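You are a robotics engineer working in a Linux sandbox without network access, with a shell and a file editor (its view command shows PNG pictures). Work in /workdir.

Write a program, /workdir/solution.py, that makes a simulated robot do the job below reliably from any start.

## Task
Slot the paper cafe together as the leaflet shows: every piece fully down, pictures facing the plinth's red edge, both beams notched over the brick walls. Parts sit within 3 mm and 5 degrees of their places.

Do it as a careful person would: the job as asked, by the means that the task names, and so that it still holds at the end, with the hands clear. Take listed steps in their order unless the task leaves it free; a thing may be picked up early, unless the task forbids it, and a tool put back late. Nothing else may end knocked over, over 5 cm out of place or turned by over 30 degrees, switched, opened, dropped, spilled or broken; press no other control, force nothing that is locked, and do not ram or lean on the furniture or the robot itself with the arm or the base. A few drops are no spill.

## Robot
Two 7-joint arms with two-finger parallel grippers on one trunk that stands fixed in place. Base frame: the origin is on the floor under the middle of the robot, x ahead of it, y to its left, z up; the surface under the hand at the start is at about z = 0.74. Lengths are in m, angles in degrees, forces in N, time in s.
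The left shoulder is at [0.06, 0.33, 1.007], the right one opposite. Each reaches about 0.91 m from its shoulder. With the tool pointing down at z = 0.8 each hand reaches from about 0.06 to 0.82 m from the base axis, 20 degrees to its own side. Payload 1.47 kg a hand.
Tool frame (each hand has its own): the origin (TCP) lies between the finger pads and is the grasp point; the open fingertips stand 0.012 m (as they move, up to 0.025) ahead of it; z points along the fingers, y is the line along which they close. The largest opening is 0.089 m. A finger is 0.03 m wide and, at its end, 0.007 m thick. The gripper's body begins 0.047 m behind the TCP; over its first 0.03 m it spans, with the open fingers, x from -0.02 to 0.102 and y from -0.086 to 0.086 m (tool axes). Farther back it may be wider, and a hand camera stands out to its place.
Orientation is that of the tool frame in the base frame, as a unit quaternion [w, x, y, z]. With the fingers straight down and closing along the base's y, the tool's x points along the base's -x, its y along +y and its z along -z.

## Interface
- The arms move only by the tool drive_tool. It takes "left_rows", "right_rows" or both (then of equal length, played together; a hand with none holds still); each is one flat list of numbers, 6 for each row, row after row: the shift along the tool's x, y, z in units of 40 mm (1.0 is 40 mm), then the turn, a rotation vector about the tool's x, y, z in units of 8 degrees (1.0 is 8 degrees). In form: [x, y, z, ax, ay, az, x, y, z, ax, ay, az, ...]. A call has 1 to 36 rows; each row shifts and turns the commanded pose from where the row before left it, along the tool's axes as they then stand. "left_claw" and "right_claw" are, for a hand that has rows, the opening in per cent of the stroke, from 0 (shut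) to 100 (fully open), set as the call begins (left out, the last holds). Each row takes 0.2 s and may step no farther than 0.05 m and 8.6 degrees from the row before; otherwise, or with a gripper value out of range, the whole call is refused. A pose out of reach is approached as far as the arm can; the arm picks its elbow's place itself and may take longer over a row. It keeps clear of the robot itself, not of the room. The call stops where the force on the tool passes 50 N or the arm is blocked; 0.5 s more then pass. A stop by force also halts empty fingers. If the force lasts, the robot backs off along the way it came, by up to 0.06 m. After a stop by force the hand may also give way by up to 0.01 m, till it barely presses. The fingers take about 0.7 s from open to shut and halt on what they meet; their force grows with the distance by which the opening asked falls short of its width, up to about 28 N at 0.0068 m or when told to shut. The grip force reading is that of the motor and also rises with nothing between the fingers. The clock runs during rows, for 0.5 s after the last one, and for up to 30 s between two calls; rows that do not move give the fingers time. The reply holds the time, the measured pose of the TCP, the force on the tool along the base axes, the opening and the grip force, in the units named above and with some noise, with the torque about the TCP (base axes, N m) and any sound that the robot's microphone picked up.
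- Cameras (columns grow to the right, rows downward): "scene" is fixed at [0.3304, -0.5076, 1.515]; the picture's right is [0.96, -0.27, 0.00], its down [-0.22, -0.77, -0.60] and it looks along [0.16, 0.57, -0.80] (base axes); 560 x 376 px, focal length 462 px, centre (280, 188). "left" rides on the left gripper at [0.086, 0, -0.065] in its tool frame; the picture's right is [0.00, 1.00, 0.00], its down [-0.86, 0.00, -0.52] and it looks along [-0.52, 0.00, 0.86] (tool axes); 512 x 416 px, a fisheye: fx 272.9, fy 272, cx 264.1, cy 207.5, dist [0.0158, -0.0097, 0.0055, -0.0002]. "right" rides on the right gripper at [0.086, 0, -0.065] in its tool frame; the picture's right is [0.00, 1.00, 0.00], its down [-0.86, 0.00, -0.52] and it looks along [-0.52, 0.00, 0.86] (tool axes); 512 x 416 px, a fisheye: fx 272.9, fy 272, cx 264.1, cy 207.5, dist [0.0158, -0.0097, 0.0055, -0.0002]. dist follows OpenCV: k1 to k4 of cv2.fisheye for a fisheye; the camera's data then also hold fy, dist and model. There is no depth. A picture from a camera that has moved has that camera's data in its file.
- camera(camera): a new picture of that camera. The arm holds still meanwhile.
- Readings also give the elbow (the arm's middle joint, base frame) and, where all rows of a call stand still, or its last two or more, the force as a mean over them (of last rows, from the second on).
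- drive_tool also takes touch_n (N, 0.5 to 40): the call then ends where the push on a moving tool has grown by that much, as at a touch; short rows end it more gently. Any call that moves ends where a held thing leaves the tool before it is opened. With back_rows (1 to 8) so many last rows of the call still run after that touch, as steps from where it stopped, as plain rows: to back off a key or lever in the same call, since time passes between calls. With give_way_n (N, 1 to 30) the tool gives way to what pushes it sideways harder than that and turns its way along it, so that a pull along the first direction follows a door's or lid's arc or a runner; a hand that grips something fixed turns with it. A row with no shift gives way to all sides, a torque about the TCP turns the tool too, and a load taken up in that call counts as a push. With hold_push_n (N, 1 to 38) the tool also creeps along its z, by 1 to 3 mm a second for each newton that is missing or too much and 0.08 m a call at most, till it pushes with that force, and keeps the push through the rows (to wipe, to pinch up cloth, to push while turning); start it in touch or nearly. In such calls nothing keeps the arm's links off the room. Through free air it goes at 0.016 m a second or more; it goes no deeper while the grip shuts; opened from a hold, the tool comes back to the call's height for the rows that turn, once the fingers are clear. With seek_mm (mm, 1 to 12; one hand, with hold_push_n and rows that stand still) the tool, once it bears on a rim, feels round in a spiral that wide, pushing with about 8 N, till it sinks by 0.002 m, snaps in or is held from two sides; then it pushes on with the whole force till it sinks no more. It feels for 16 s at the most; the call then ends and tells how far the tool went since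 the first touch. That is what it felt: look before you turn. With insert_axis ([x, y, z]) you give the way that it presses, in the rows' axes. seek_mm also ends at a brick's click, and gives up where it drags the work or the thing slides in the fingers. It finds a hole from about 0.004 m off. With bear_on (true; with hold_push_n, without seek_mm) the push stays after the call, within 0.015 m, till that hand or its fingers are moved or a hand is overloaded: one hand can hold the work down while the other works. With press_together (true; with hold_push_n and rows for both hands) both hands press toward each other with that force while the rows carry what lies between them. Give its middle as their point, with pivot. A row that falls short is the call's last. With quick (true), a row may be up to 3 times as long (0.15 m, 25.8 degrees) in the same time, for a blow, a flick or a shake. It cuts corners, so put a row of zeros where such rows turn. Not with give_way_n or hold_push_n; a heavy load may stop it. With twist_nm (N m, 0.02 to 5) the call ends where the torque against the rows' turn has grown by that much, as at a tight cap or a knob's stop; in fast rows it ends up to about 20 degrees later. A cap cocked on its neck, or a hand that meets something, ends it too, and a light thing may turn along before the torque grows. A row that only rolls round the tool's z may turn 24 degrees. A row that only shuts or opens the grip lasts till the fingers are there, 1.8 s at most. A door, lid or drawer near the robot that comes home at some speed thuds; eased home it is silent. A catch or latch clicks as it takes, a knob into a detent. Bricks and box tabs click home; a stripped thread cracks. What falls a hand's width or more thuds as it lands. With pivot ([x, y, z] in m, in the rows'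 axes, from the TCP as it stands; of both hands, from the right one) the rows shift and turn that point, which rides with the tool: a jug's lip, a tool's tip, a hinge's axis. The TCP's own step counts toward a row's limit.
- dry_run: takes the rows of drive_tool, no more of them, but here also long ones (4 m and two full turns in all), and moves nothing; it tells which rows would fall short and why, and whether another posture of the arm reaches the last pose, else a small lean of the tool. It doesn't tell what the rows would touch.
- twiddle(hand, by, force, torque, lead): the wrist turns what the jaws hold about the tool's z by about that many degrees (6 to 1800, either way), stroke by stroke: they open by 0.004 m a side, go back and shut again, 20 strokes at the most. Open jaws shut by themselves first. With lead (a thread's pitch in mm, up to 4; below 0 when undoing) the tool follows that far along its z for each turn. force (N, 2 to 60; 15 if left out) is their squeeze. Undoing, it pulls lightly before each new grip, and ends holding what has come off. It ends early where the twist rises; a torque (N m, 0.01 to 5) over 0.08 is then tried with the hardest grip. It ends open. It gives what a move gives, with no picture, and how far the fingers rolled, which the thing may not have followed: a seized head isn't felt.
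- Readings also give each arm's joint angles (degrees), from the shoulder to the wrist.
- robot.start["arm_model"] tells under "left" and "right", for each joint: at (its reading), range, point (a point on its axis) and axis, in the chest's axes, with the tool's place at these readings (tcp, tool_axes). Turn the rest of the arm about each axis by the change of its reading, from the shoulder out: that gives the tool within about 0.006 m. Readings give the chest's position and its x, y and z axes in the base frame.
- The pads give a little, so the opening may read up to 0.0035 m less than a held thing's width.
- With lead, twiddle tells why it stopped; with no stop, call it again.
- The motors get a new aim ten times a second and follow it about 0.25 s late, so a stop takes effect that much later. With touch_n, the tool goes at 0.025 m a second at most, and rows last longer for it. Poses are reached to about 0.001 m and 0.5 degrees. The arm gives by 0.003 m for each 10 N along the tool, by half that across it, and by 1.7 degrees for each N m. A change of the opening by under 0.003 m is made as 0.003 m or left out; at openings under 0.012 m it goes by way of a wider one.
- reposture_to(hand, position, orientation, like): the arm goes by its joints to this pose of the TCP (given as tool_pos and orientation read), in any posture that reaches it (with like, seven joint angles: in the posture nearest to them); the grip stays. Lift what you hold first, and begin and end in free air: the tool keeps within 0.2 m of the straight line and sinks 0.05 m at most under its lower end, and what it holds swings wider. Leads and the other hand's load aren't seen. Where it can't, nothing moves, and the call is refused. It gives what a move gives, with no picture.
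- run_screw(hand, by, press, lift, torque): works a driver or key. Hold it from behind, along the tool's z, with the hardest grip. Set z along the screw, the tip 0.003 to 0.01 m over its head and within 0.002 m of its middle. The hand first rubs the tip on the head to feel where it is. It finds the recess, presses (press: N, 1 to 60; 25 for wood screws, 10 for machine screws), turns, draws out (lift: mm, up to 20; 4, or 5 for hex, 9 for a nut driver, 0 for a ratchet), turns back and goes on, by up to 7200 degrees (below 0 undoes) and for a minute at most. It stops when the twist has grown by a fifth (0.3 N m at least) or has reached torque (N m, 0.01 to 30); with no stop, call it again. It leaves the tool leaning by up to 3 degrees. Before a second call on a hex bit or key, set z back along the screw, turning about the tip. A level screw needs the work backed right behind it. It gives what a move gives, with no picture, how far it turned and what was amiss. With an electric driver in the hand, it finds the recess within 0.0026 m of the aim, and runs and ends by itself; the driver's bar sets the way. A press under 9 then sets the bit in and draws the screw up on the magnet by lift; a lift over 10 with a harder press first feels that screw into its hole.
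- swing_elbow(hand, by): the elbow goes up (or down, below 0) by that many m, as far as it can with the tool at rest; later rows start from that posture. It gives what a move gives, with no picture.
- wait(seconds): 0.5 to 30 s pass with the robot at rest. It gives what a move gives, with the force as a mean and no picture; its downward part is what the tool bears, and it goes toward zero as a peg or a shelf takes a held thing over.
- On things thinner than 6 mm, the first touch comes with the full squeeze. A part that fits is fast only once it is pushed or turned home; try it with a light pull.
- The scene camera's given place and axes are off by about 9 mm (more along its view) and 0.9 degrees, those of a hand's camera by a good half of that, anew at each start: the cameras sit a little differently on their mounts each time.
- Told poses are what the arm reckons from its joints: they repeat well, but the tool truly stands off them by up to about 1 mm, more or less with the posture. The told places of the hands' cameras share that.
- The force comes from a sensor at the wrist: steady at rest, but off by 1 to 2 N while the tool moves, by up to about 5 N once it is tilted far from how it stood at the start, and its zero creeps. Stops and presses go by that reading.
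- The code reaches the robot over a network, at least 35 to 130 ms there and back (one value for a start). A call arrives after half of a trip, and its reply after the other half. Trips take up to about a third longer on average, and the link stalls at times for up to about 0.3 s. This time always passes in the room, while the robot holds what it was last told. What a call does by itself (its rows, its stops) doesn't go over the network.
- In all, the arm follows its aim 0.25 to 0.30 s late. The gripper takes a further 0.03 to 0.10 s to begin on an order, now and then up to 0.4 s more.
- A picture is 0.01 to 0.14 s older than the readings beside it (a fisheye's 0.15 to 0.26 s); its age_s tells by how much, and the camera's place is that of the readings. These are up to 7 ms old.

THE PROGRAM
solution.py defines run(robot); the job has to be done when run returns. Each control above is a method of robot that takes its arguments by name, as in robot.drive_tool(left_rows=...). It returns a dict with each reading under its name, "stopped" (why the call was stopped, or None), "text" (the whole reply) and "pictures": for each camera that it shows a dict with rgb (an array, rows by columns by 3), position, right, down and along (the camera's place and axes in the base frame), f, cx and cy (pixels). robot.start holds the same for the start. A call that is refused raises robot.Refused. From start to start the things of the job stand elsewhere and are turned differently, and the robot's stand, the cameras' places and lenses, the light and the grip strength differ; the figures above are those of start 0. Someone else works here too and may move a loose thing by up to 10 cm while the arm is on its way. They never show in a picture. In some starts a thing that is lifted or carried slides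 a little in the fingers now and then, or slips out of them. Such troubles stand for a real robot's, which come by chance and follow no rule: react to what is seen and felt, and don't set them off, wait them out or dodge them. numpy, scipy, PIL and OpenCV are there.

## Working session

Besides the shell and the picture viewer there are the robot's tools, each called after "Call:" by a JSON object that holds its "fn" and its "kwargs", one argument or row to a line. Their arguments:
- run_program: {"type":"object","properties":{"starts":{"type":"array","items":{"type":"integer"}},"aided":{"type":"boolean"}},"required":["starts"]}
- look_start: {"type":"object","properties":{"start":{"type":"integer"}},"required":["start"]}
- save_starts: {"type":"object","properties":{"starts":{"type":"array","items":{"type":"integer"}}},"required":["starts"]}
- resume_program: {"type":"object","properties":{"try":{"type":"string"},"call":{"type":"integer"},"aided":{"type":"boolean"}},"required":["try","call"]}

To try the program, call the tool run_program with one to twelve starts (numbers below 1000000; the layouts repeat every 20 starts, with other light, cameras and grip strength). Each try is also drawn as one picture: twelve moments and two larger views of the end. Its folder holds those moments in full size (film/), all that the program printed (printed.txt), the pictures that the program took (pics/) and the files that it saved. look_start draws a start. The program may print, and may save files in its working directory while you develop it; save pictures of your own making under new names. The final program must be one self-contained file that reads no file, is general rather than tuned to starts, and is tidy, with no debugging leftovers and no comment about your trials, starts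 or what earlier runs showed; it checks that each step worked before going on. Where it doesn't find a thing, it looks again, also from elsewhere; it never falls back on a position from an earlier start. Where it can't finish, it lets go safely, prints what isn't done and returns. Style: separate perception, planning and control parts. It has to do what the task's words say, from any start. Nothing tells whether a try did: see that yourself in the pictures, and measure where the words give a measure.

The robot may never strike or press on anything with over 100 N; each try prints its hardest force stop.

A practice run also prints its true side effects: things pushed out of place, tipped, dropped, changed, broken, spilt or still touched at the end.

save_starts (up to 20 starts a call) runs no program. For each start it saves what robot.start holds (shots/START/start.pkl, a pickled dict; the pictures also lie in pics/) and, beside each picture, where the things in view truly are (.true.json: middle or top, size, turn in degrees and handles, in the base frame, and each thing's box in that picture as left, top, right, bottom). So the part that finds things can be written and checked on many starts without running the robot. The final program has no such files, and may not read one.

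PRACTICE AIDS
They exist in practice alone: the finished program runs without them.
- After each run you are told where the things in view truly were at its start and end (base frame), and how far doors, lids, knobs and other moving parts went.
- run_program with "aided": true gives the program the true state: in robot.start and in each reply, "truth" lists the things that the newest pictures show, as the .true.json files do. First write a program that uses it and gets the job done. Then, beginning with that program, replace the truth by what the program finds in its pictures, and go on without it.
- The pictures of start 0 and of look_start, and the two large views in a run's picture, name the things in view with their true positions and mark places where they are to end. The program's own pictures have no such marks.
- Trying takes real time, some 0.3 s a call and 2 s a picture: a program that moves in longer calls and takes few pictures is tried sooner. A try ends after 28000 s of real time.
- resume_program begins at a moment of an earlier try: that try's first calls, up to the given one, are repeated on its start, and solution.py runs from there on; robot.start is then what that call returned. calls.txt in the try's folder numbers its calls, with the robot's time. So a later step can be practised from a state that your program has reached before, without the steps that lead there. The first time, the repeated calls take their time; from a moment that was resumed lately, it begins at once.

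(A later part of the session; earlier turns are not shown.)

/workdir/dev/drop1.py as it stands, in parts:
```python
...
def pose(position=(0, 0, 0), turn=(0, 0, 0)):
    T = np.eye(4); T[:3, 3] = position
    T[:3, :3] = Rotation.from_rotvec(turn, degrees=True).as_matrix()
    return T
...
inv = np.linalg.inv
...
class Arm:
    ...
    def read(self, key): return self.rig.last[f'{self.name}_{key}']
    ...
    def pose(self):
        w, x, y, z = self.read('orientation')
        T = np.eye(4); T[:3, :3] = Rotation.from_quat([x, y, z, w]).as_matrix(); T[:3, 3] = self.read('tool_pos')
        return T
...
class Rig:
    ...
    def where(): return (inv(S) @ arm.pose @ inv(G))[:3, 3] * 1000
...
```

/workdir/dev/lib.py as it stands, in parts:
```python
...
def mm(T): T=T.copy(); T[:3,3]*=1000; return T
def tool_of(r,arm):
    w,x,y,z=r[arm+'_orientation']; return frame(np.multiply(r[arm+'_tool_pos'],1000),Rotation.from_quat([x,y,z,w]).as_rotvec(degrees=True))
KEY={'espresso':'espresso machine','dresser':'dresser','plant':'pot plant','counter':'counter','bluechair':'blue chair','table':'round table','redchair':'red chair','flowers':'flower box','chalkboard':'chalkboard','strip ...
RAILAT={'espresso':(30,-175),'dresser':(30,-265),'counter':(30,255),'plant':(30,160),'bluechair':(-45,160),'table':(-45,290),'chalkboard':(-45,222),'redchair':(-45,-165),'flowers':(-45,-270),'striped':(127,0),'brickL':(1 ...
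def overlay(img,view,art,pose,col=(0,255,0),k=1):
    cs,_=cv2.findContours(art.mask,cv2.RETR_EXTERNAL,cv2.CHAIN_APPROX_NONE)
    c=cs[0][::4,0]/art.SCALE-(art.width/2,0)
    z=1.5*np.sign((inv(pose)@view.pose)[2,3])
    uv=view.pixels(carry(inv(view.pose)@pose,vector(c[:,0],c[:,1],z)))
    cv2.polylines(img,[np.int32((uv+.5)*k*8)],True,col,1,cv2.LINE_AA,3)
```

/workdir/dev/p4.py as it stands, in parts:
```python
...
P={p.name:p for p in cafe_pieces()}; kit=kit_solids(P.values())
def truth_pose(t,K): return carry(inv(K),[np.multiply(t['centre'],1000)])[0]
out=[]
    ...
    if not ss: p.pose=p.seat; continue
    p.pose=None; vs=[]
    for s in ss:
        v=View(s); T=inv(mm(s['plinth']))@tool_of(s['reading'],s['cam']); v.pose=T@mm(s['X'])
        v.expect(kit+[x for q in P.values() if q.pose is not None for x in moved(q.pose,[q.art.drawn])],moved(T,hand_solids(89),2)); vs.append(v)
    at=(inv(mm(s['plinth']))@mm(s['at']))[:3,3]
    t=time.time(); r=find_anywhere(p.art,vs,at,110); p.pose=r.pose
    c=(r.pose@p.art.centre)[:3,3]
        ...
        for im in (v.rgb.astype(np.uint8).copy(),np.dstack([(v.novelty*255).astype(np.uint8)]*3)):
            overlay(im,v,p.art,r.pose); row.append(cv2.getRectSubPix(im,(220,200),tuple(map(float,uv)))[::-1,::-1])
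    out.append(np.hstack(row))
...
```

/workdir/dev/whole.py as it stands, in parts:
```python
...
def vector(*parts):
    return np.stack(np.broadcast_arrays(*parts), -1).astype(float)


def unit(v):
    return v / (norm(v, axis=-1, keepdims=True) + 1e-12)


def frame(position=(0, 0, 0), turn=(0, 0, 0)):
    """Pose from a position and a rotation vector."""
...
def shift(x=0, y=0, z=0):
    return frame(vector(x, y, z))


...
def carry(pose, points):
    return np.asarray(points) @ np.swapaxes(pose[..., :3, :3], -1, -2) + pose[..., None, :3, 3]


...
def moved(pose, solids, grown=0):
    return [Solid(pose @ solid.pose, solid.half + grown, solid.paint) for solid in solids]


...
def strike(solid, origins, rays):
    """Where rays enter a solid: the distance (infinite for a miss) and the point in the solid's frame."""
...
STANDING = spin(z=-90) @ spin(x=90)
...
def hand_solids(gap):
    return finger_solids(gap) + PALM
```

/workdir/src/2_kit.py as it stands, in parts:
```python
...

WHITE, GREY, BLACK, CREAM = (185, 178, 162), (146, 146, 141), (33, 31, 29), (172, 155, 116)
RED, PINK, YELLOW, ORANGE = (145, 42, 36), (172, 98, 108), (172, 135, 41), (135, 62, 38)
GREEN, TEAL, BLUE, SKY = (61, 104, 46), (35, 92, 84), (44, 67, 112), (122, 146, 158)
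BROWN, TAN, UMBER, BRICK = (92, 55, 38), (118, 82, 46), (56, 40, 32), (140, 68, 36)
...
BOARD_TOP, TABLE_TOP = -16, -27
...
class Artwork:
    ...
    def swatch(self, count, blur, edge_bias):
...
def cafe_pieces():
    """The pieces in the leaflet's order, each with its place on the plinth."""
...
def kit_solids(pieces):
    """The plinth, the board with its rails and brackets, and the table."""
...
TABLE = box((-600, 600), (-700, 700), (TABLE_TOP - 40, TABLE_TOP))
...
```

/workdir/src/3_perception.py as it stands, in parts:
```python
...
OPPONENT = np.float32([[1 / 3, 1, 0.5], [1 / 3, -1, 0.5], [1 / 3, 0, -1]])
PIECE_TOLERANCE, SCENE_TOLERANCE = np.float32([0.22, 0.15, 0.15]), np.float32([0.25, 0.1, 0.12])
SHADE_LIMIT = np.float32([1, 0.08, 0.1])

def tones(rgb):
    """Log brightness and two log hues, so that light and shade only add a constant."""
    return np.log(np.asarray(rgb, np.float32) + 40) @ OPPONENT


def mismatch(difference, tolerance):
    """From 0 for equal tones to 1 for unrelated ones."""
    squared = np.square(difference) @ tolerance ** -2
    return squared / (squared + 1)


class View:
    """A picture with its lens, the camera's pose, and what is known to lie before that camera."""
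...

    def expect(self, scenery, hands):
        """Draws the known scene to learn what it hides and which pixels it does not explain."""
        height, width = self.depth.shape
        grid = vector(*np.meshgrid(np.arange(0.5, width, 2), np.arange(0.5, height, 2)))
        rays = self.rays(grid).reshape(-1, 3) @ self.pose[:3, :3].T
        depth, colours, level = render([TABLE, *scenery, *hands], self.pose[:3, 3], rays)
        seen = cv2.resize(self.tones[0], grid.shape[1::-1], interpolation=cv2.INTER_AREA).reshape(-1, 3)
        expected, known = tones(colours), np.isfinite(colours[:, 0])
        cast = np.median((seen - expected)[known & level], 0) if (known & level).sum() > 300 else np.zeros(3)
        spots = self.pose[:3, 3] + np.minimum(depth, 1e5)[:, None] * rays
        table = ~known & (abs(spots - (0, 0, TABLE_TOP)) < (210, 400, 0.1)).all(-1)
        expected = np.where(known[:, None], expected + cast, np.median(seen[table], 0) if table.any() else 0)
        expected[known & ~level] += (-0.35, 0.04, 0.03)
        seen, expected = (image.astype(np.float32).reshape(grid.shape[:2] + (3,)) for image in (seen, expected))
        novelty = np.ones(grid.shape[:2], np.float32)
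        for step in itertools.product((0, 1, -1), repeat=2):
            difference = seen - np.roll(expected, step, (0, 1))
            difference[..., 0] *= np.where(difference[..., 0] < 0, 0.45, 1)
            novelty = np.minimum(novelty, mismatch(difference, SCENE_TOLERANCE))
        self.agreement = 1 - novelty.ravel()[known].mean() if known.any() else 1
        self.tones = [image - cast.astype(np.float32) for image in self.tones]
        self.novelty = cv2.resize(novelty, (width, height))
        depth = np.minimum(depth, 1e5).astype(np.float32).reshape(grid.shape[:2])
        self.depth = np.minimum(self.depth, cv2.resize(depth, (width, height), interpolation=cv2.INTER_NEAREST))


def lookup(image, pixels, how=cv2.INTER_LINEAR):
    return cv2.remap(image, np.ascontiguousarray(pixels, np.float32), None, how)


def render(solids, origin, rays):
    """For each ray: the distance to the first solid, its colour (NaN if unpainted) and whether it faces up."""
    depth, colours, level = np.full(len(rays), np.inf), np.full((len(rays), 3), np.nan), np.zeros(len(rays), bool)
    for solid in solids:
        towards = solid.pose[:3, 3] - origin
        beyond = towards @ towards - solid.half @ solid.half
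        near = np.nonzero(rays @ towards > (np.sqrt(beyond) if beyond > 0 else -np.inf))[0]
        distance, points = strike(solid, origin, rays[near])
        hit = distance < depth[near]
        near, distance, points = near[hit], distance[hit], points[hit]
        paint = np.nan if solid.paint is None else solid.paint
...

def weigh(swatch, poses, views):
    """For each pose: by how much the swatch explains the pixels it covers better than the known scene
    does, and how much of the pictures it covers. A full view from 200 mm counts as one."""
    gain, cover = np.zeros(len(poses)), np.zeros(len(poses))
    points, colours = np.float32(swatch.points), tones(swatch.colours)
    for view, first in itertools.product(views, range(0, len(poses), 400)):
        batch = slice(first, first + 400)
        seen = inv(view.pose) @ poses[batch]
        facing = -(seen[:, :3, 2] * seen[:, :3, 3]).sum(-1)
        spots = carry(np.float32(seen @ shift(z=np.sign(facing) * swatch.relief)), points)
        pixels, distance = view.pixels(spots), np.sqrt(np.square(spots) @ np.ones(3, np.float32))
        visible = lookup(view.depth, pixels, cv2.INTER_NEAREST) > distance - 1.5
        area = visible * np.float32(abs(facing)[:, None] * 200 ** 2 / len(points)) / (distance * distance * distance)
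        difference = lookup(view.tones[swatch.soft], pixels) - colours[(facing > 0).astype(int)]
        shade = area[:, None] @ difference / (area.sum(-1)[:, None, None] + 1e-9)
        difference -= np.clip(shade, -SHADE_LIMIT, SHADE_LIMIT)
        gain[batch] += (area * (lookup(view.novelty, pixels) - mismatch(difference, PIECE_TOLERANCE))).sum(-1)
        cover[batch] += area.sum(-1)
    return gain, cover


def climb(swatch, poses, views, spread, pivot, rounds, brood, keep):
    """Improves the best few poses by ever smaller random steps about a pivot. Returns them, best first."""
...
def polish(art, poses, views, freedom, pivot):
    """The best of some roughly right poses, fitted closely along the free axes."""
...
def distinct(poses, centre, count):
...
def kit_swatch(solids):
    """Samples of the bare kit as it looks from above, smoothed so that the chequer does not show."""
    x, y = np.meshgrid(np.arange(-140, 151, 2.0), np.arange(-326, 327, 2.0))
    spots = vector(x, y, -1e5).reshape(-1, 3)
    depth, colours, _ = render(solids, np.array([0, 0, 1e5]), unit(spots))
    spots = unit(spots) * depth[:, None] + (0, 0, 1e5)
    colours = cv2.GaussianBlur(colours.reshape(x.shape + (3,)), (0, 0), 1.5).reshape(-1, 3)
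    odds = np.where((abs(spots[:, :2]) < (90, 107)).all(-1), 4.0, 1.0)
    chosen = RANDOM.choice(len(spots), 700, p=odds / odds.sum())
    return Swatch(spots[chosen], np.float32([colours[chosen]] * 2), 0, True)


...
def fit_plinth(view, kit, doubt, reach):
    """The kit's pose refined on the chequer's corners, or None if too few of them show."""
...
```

View /workdir/view/a2.png

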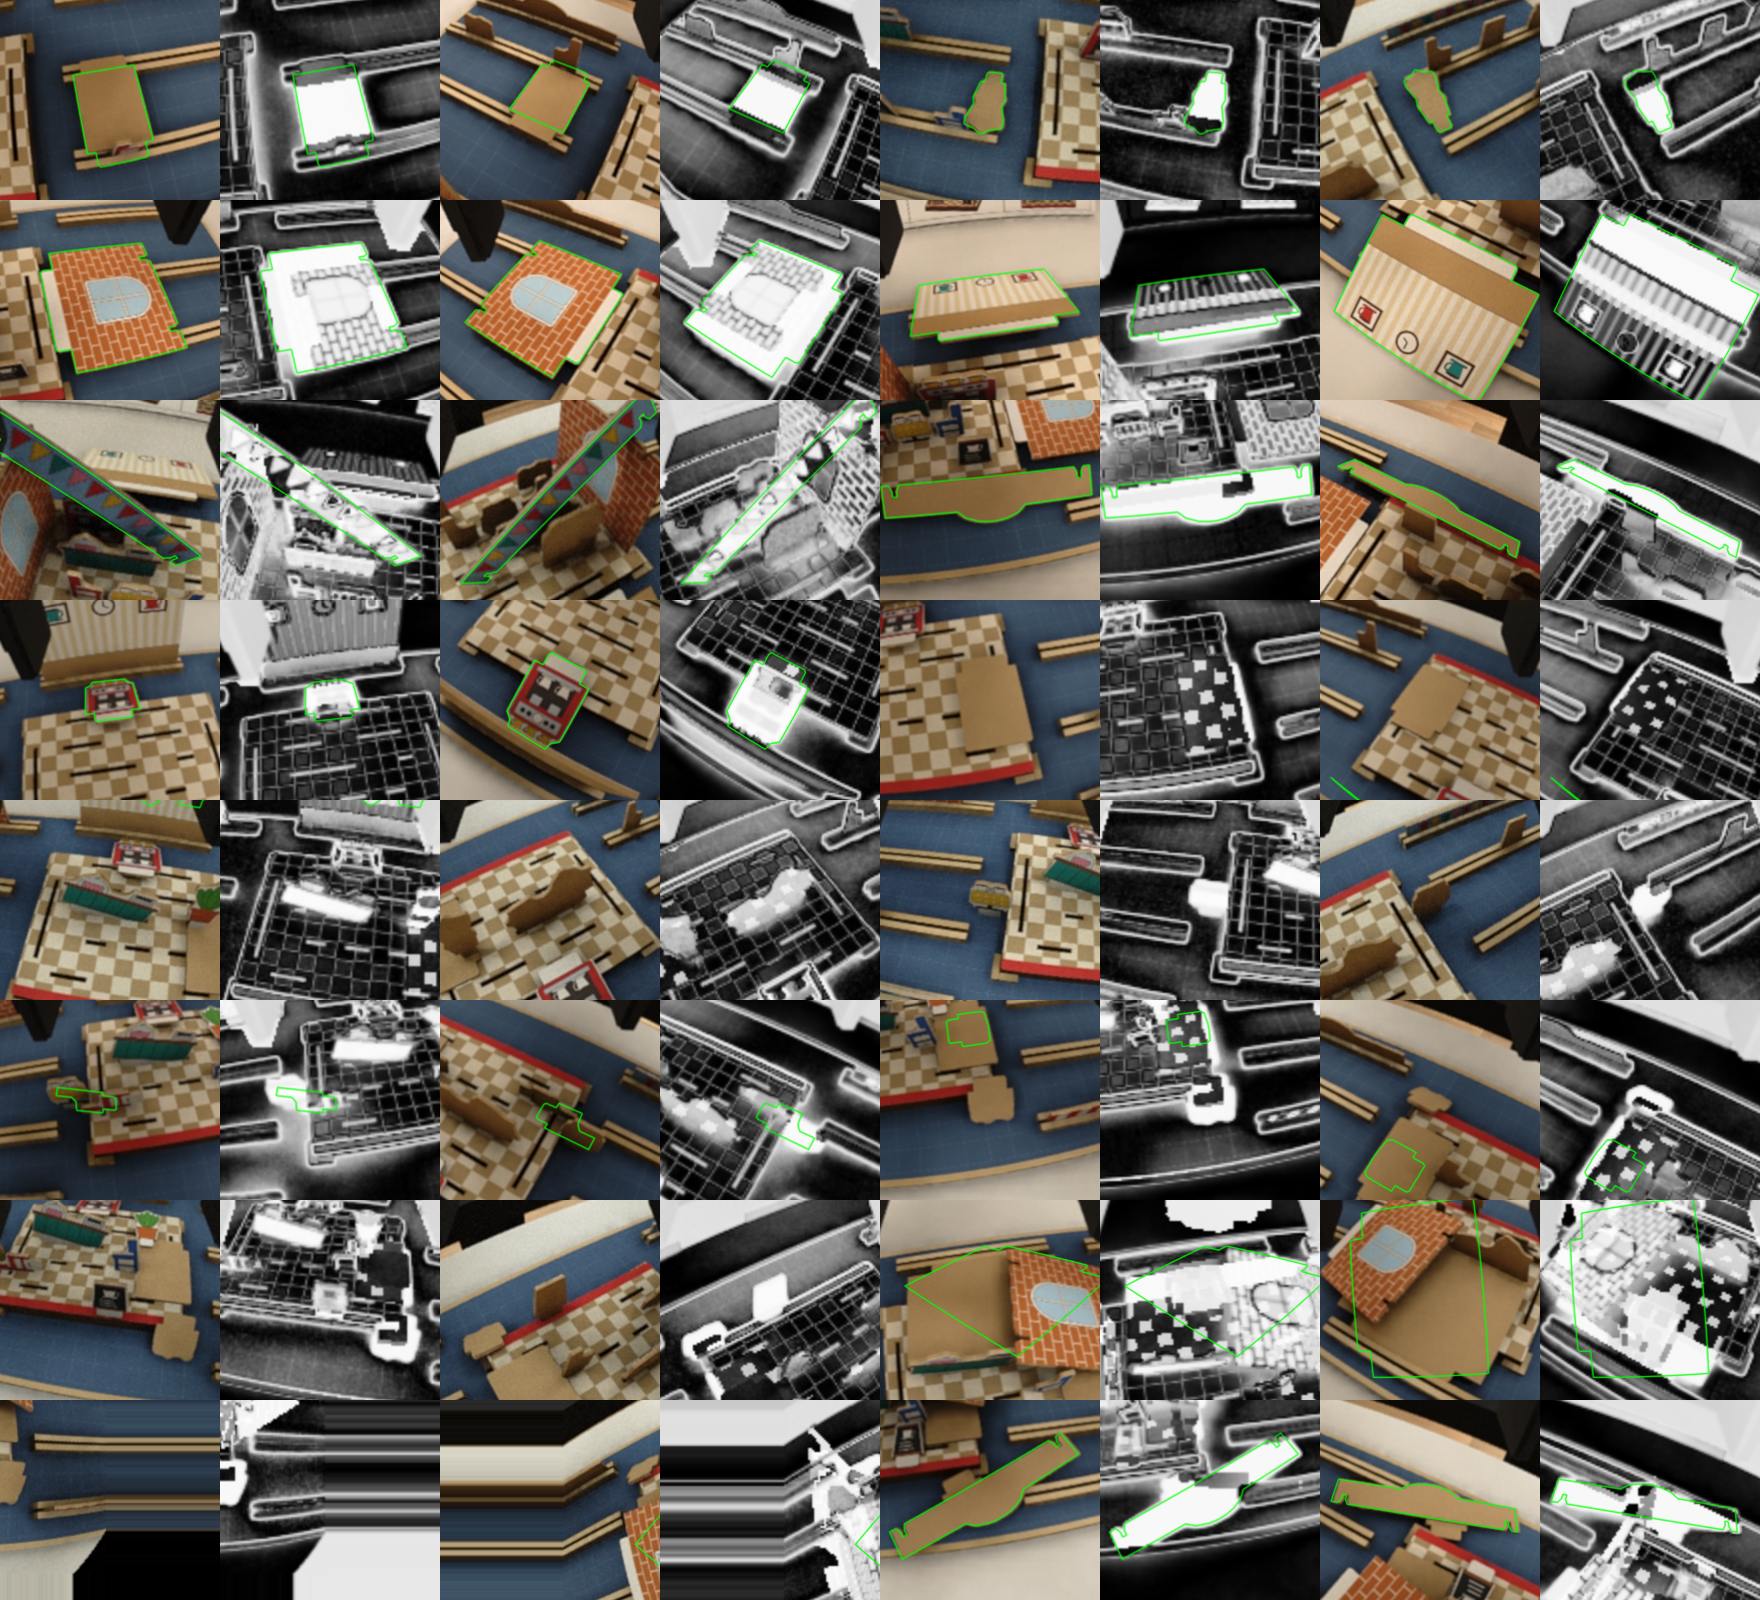

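```bash
cd /workdir; python3 - <<'E'
s=open('src/3_perception.py').read()
a=s.index('    def expect('); b=s.index('def weigh(')
s=s[:a]+'''    def expect(self, scenery, hands):
        """Draws the known scene to learn what it hides and which pixels it does not explain."""
        height, width = self.depth.shape
        rays = self.rays(vector(*np.meshgrid(range(width), range(height)))).reshape(-1, 3) @ self.pose[:3, :3].T
        depth, colours, faces, level = render([TABLE, *scenery, *hands], self.pose[:3, 3], rays)
        seen, expected, known = self.tones[0].reshape(-1, 3), tones(colours), np.isfinite(colours[:, 0])
        cast = np.median((seen - expected)[known & level], 0) if (known & level).sum() > 1000 else 0
        self.tones = [image - np.float32(cast) for image in self.tones]
        seen = self.tones[0].reshape(-1, 3)
        for face in np.unique(faces[known & ~level]):
            pixels = np.nonzero(faces == face)[0]
            expected[pixels] += np.clip(np.median(seen[pixels, 0] - expected[pixels, 0]), -0.9, 0.2) * SHADE
        spots = self.pose[:3, 3] + depth[:, None] * rays
        table = ~known & (abs(spots - (0, 0, TABLE_TOP)) < (210, 400, 0.1)).all(-1)
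        expected[~known] = np.median(seen[table], 0) if table.any() else tones(WHITE)
        seen, expected = self.tones[0], expected.reshape(height, width, 3)
        low, high = cv2.erode(expected, np.ones((5, 5))), cv2.dilate(expected, np.ones((5, 5)))
        excess = seen - np.clip(seen, low - np.float32([0.2, 0.02, 0.02]), high + np.float32([0.05, 0.03, 0.03]))
        contrast = cv2.morphologyEx(seen[..., 0], cv2.MORPH_GRADIENT, np.ones((7, 7)))
        missing = np.clip(1 - 3 * contrast / np.clip((high - low)[..., 0], 1e-3, 0.4), 0, 1)
        missing *= ((high - low)[..., 0] > 0.2) & (cv2.erode(known.reshape(height, width) * 1.0, np.ones((5, 5))) > 0)
        self.novelty = np.maximum(mismatch(excess, SCENE_TOLERANCE), missing)
        self.agreement = 1 - self.novelty.ravel()[known].mean() if known.any() else 1
        self.depth = np.minimum(self.depth, np.float32(depth.reshape(height, width)))


def lookup(image, pixels, how=cv2.INTER_LINEAR):
    return cv2.remap(image, np.ascontiguousarray(pixels, np.float32), None, how)


def render(solids, origin, rays):
    """For each ray: how far it goes, the colour (NaN if unpainted) and number of the face it meets,
    and whether that face looks up."""
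    depth, colours = np.full(len(rays), 1e6), np.full((len(rays), 3), np.nan)
    faces, level = np.zeros(len(rays), int), np.zeros(len(rays), bool)
    for number, solid in enumerate(solids):
        towards = solid.pose[:3, 3] - origin
        beyond = towards @ towards - solid.half @ solid.half
        near = np.nonzero(rays @ towards > (np.sqrt(beyond) if beyond > 0 else -np.inf))[0]
        distance, points = strike(solid, origin, rays[near])
        hit = distance < depth[near]
        near, distance, points = near[hit], distance[hit], points[hit]
        paint = np.nan if solid.paint is None else solid.paint
        if callable(paint):
            paint = paint(points * 0.9999)
            hit = np.isfinite(paint[:, 0])
            near, distance, points, paint = near[hit], distance[hit], points[hit], paint[hit]
        axis = (abs(points) - solid.half).argmax(-1)
        depth[near], colours[near], faces[near] = distance, paint, 3 * number + axis
        level[near] = abs(solid.pose[2, axis]) > 0.9
    return depth, colours, faces, level


'''+s[b:]
s=s.replace("depth, colours, _ = render(solids, np.array([0, 0, 1e5]), unit(spots))","depth, colours, _, _ = render(solids, np.array([0, 0, 1e5]), unit(spots))")
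s=s.replace("np.float32([0.22, 0.15, 0.15]), np.float32([0.25, 0.1, 0.12])","np.float32([0.22, 0.15, 0.15]), np.float32([0.25, 0.07, 0.08])\nPLAIN_TOLERANCE = np.float32([0.1, 0.05, 0.06])")
s=s.replace("SHADE_LIMIT = np.float32([1, 0.08, 0.1])","SHADE, SHADE_LIMIT = np.float32([1, -0.1, -0.05]), np.float32([1, 0.08, 0.1])")
s=s.replace("""        difference -= np.clip(shade, -SHADE_LIMIT, SHADE_LIMIT)
        gain[batch] += (area * (lookup(view.novelty, pixels) - mismatch(difference, PIECE_TOLERANCE))).sum(-1)
""","""        light = shade[..., :1] * SHADE
        difference -= light + np.clip(shade - light, -HUE_LIMIT, HUE_LIMIT)
        difference *= np.where(plain[side, None, None], PIECE_TOLERANCE / PLAIN_TOLERANCE, 1)
        gain[batch] += (area * (lookup(view.novelty, pixels) - mismatch(difference, PIECE_TOLERANCE))).sum(-1)
""").replace("SHADE, SHADE_LIMIT = np.float32([1, -0.1, -0.05]), np.float32([1, 0.08, 0.1])","SHADE, HUE_LIMIT = np.float32([1, -0.1, -0.05]), 0.06")
s=s.replace("colours[(facing > 0).astype(int)]","colours[side]").replace("        spots = carry(np.float32(seen @","        side = (facing > 0).astype(int)\n        spots = carry(np.float32(seen @")
s=s.replace("tones(swatch.colours)\n","tones(swatch.colours)\n    plain = np.ptp(colours, axis=1).max(-1) < 0.01\n")
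open('src/3_perception.py','w').write(s)
s=open('src/2_kit.py').read()
s=s.replace("(185, 178, 162), (146, 146, 141), (33, 31, 29)","(176, 168, 151), (146, 146, 141), (38, 36, 33)").replace("(145, 42, 36)","(140, 45, 41)").replace("(61, 104, 46), (35, 92, 84), (44, 67, 112)","(62, 99, 50), (40, 90, 82), (52, 71, 110)")
open('src/2_kit.py','w').write(s)
s=open('dev/p4.py').read()
s=s.replace("v.pose=T@mm(s['X'])\n","v.pose=T@mm(s['X'])\n        K=fit_plinth(v,np.eye(4),np.array([2,2,1,.15,.15,.3]),3)\n        if K is not None: v.pose=inv(K)@v.pose\n")
s=s.replace("def truth_pose(t,K): return carry(inv(K),[np.multiply(t['centre'],1000)])[0]","def truth_pose(t,K): return np.multiply(t['centre'],1000)-K0")
s=s.replace("    p.pose=None; vs=[]","    p.pose=None; vs=[]; K0=np.multiply([t for s in ss for t in s['truth'] if 'plinth' in t['name']][0]['centre'],1000)+(0,0,8)")
s=s.replace("    row=[]\n","""    if norm(c-truth_pose(tr,0))>5:
        r2=max((polish(p.art,distinct(climb(p.art.rough,frame(truth_pose(tr,0),Rotation.random(3000).as_rotvec(degrees=True))@inv(p.art.centre),vs,np.array([2,2,2,10,10,10]),p.art.centre,8,16,30),p.art.centre,4),vs,np.ones(6),p.art.centre) for _ in range(2)),key=lambda r:r.gain); p.pose=r2.pose
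        print('      near truth: gain %.2f match %.2f'%(r2.gain,r2.match),(r2.pose@p.art.centre)[:3,3]-truth_pose(tr,0))
    row=[]
""").replace("overlay(im,v,p.art,r.pose);","overlay(im,v,p.art,p.pose,(255,0,0)); overlay(im,v,p.art,r.pose);")
open('dev/p4.py','w').write(s)
E
python3 dev/p4.py 012_start14 012_start9
```

```text
012_start14 dresser gain 1.36 match 0.80 err [ -5.47  13.32 -11.88] tilt 90 72 agree [0.89 0.87 0.83 0.85] 1.6s
      near truth: gain 1.22 match 0.60 [-2.43 -0.02 -3.45]
012_start14 plant gain 0.93 match 0.57 err [ 2.    1.23 -3.38] tilt 77 109 agree [0.92 0.93 0.91 0.91] 1.8s
012_start14 brickR gain 0.99 match 0.44 err [0.12 0.77 0.42] tilt 90 90 agree [0.82 0.76 0.76 0.76] 1.9s
012_start14 striped gain 0.59 match 0.28 err [ 0.1   0.1  -0.21] tilt 113 113 agree [0.84 0.8  0.78 0.81] 1.9s
012_start14 bunting gain 0.20 match 0.64 err [-142.34  -42.31   65.8 ] tilt 76 103 agree [0.86 0.85 0.85 0.83] 2.1s
      near truth: gain 0.48 match 0.21 [4.66 0.83 7.78]
012_start14 awning gain 0.52 match 0.51 err [ -0.98 -34.6   -8.22] tilt 119 57 agree [0.82 0.72 0.73 0.8 ] 2.1s
      near truth: gain 0.71 match 0.39 [ 1.66 -0.36 -1.28]
012_start9 espresso gain 0.57 match 0.26 err [ 0.5  -0.32  0.24] tilt 109 110 agree [0.93 0.92 0.86 0.88] 1.6s
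012_start9 dresser gain 0.89 match 0.53 err [-8.54 15.93 -2.47] tilt 90 80 agree [0.91 0.9  0.86 0.87] 1.7s
      near truth: gain 0.83 match 0.49 [ 1.79  7.54 -1.81]
012_start9 counter gain 0.08 match 0.08 err [-89.32 119.71  76.97] tilt 17 149 agree [0.9  0.93 0.89 0.9 ] 1.8s
      near truth: gain 0.03 match 0.03 [-0.03  0.08 -1.04]
012_start9 table gain 0.44 match 0.24 err [-107.65 -102.66  110.1 ] tilt 0 157 agree [0.9  0.91 0.87 0.92] 1.8s
      near truth: gain 0.26 match 0.23 [-0.23 -0.42  1.54]
012_start9 redchair gain 0.26 match 0.22 err [-124.22   -3.03   63.07] tilt 90 97 agree [0.89 0.9  0.89 0.88] 1.9s
      near truth: gain 0.06 match 0.10 [ -2.45  -0.27 -10.51]
012_start9 flowers gain 0.76 match 0.52 err [ 1.54 -0.25 -0.02] tilt 124 131 agree [0.89 0.87 0.86 0.88] 1.7s
012_start9 chalkboard gain 1.23 match 0.25 err [-81.76 -88.68 115.31] tilt 1 57 agree [0.88 0.89 0.87 0.87] 1.8s
      near truth: gain 0.20 match 0.15 [-0.91 -0.18  1.68]
012_start9 striped gain 0.47 match 0.54 err [ 26.14  64.91 -24.45] tilt 78 79 agree [0.71 0.73 0.74 0.67] 1.7s
      near truth: gain 0.35 match 0.33 [ -0.91   0.36 -12.07]
012_start9 bunting gain 0.22 match 0.32 err [166.55 189.02 -12.52] tilt 0 100 agree [0.8  0.67 0.67 0.8 ] 1.7s
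      near truth: gain 0.00 match 0.10 [-0.83 -2.84  5.44]
012_start9 awning gain 1.25 match 0.60 err [ 0.81 -0.72 -2.  ] tilt 89 98 agree [0.7  0.65 0.63 0.66] 1.9s
```

View /workdir/view/a2.png

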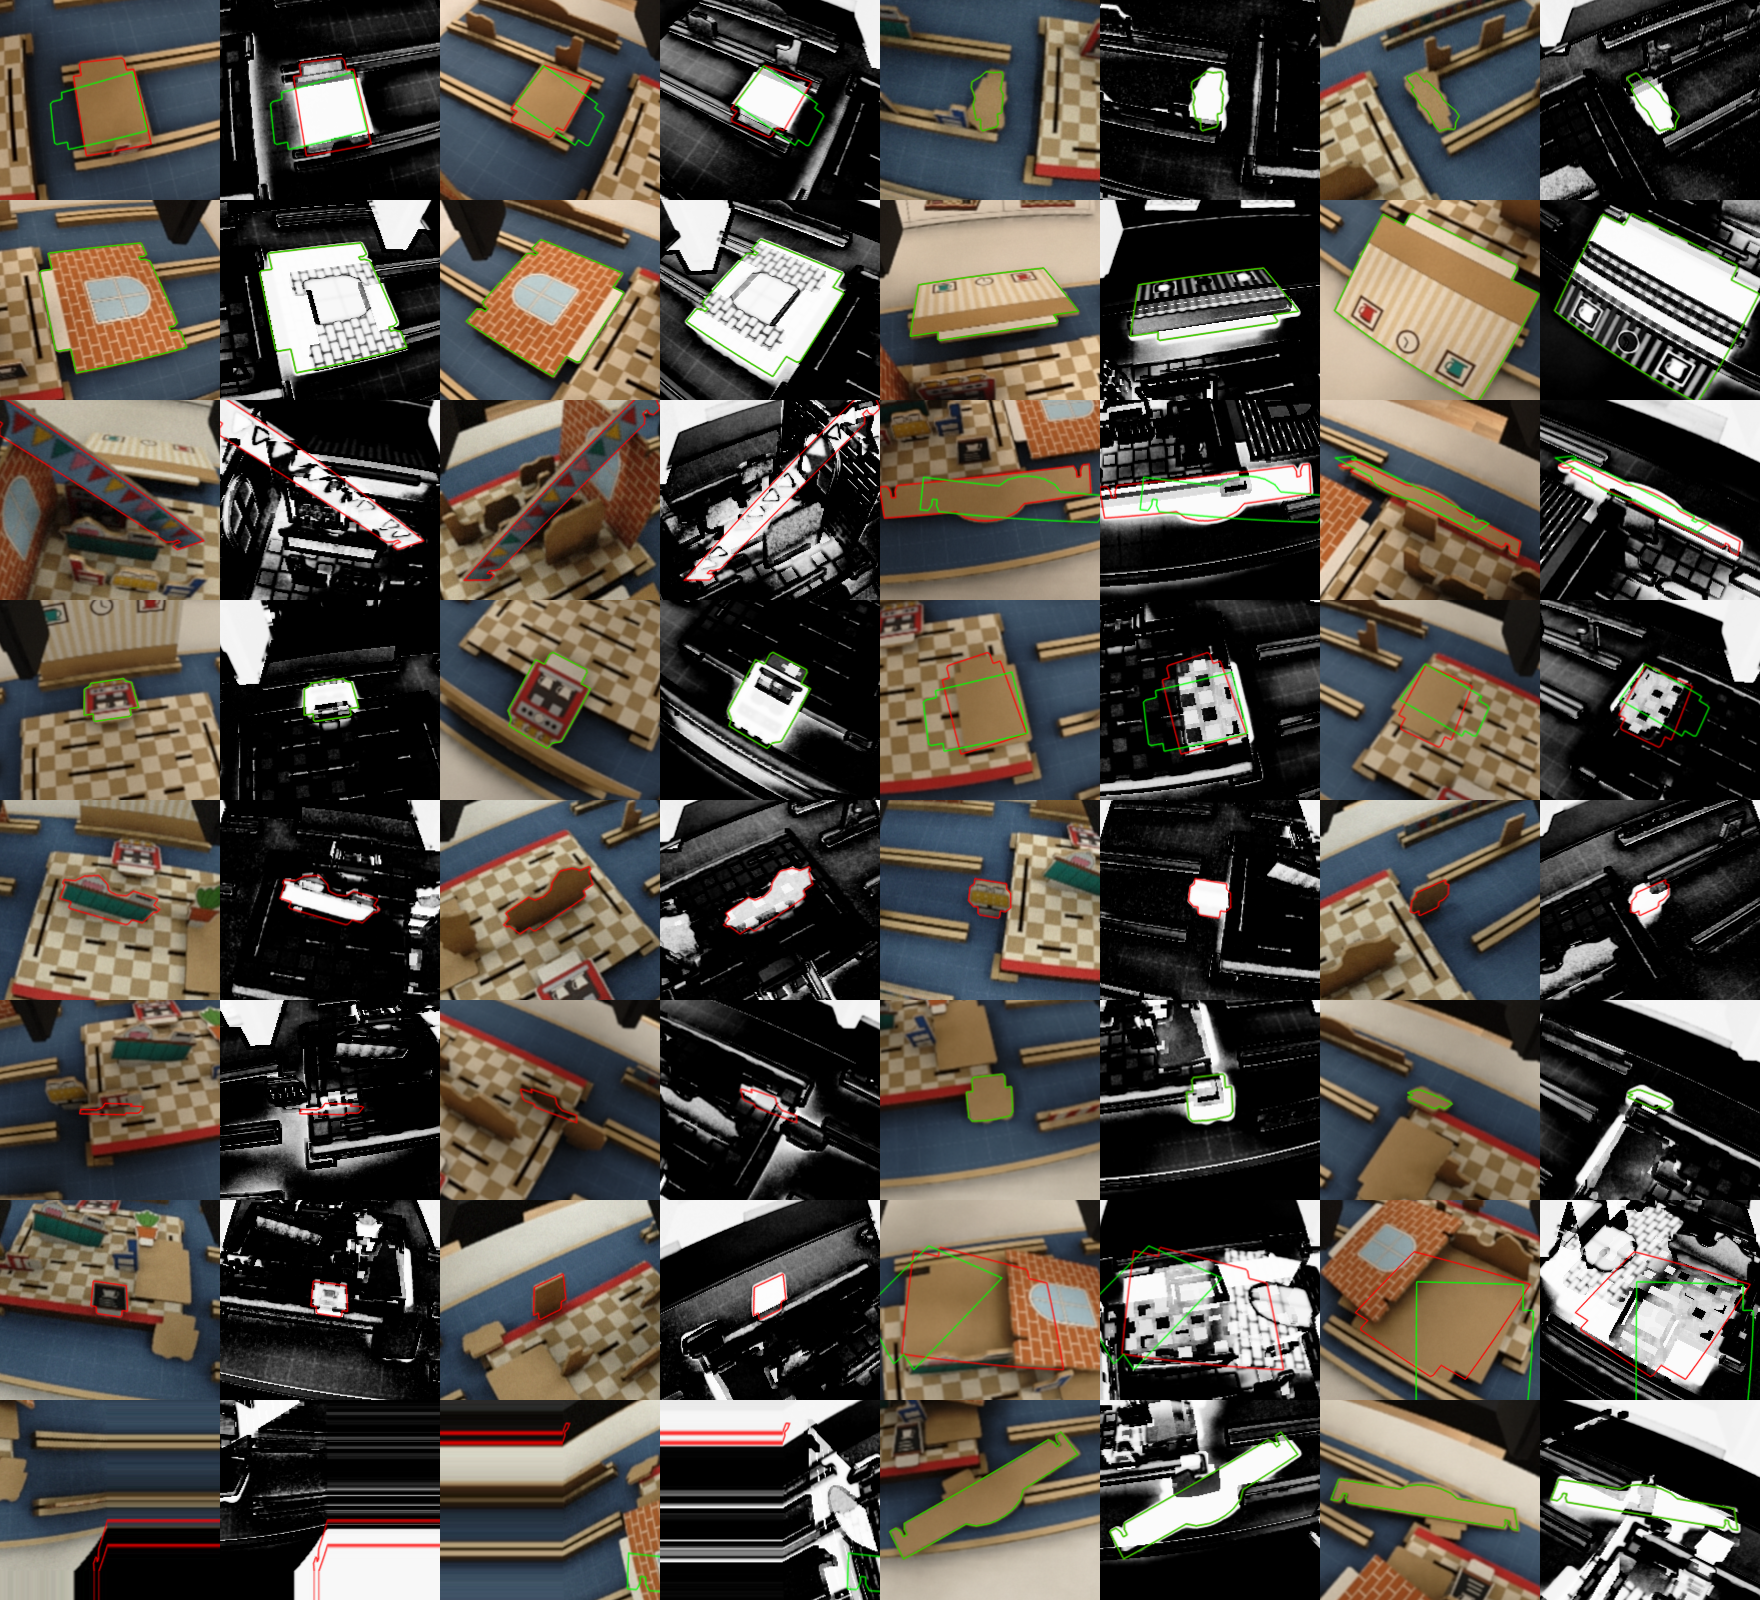

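```bash
cd /workdir; cat > dev/p5.py <<'E'
from lib import *
P={p.name:p for p in cafe_pieces()}; kit=kit_solids(P.values())
for k,n in KEY.items(): P[n].pose=shift(*RAILAT[k],-16)@STANDING
rows=[]
for f in ('009_start10','012_start9','012_start14'):
    S=pickle.load(open(f'runs/{f}/shots.pkl','rb')); cal={}
    for s in S:
        if 'X' in s: cal.setdefault(s['cam'],(mm(s['X']),mm(s['plinth'])))
    for s in [s for s in S if s['tag']=='cal']:
        X,K=cal[s['cam']]; v=View(s); T=inv(K)@tool_of(s['reading'],s['cam']); v.pose=T@X
        v.expect(kit+[x for q in P.values() for x in moved(q.pose,[q.art.drawn])],moved(T,hand_solids(11),2))
        for p in P.values():
            a=p.art; seen=inv(v.pose)@p.pose; facing=-(seen[:3,2]@seen[:3,3])
            if abs(facing)<0.35*norm(seen[:3,3]): continue
            side=int(facing>0); sp=carry(seen@shift(z=1.5*np.sign(facing)),a.rough.points)[None]; px=v.pixels(sp)
            vis=(lookup(v.depth,px,0)>norm(sp,axis=-1)-1.5)[0]&(abs(a.rough.points[:,0])<a.width/2-4)&(a.rough.points[:,1]<a.height-6)
            if vis.sum()<30: continue
            d=(lookup(v.tones[1 if side or a.both_sides else 0],px)[0]-tones(a.rough.colours[side]))[vis]; m=np.median(d,0)
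            rows.append([side or a.both_sides,int(f[-1]),*m,*np.percentile(abs(d-m),80,axis=0)])
R=np.array(rows)
for side in (0,1):
    for st in (0,9,4):
        r=R[(R[:,0]==side)&(R[:,1]==st)]; print(side,st,len(r),'shade',np.percentile(r[:,2:5],[10,50,90],axis=0).T.ravel(),'spread',np.median(r[:,5:],0))
r=R[R[:,0]==0]; print(np.polyfit(r[:,2],r[:,3:5],1))
E
python3 dev/p5.py
```

```text
0 0 9 shade [-0.79 -0.74 -0.61  0.07  0.09  0.1  -0.02  0.01  0.02] spread [0.13 0.04 0.06]
0 9 10 shade [-0.79 -0.73 -0.65  0.07  0.08  0.1   0.01  0.03  0.03] spread [0.14 0.04 0.06]
0 4 10 shade [-0.82 -0.77 -0.7   0.08  0.1   0.11 -0.01  0.02  0.04] spread [0.14 0.04 0.06]
1 0 42 shade [-0.5  -0.18 -0.04 -0.04 -0.    0.07 -0.04 -0.    0.08] spread [0.11 0.07 0.07]
1 9 38 shade [-0.45 -0.16 -0.06 -0.04 -0.01  0.06 -0.04  0.    0.09] spread [0.11 0.07 0.08]
1 4 38 shade [-0.41 -0.21 -0.1  -0.03  0.    0.05 -0.05 -0.    0.03] spread [0.1  0.07 0.07]
[[0.   0.01]
 [0.09 0.02]]
```

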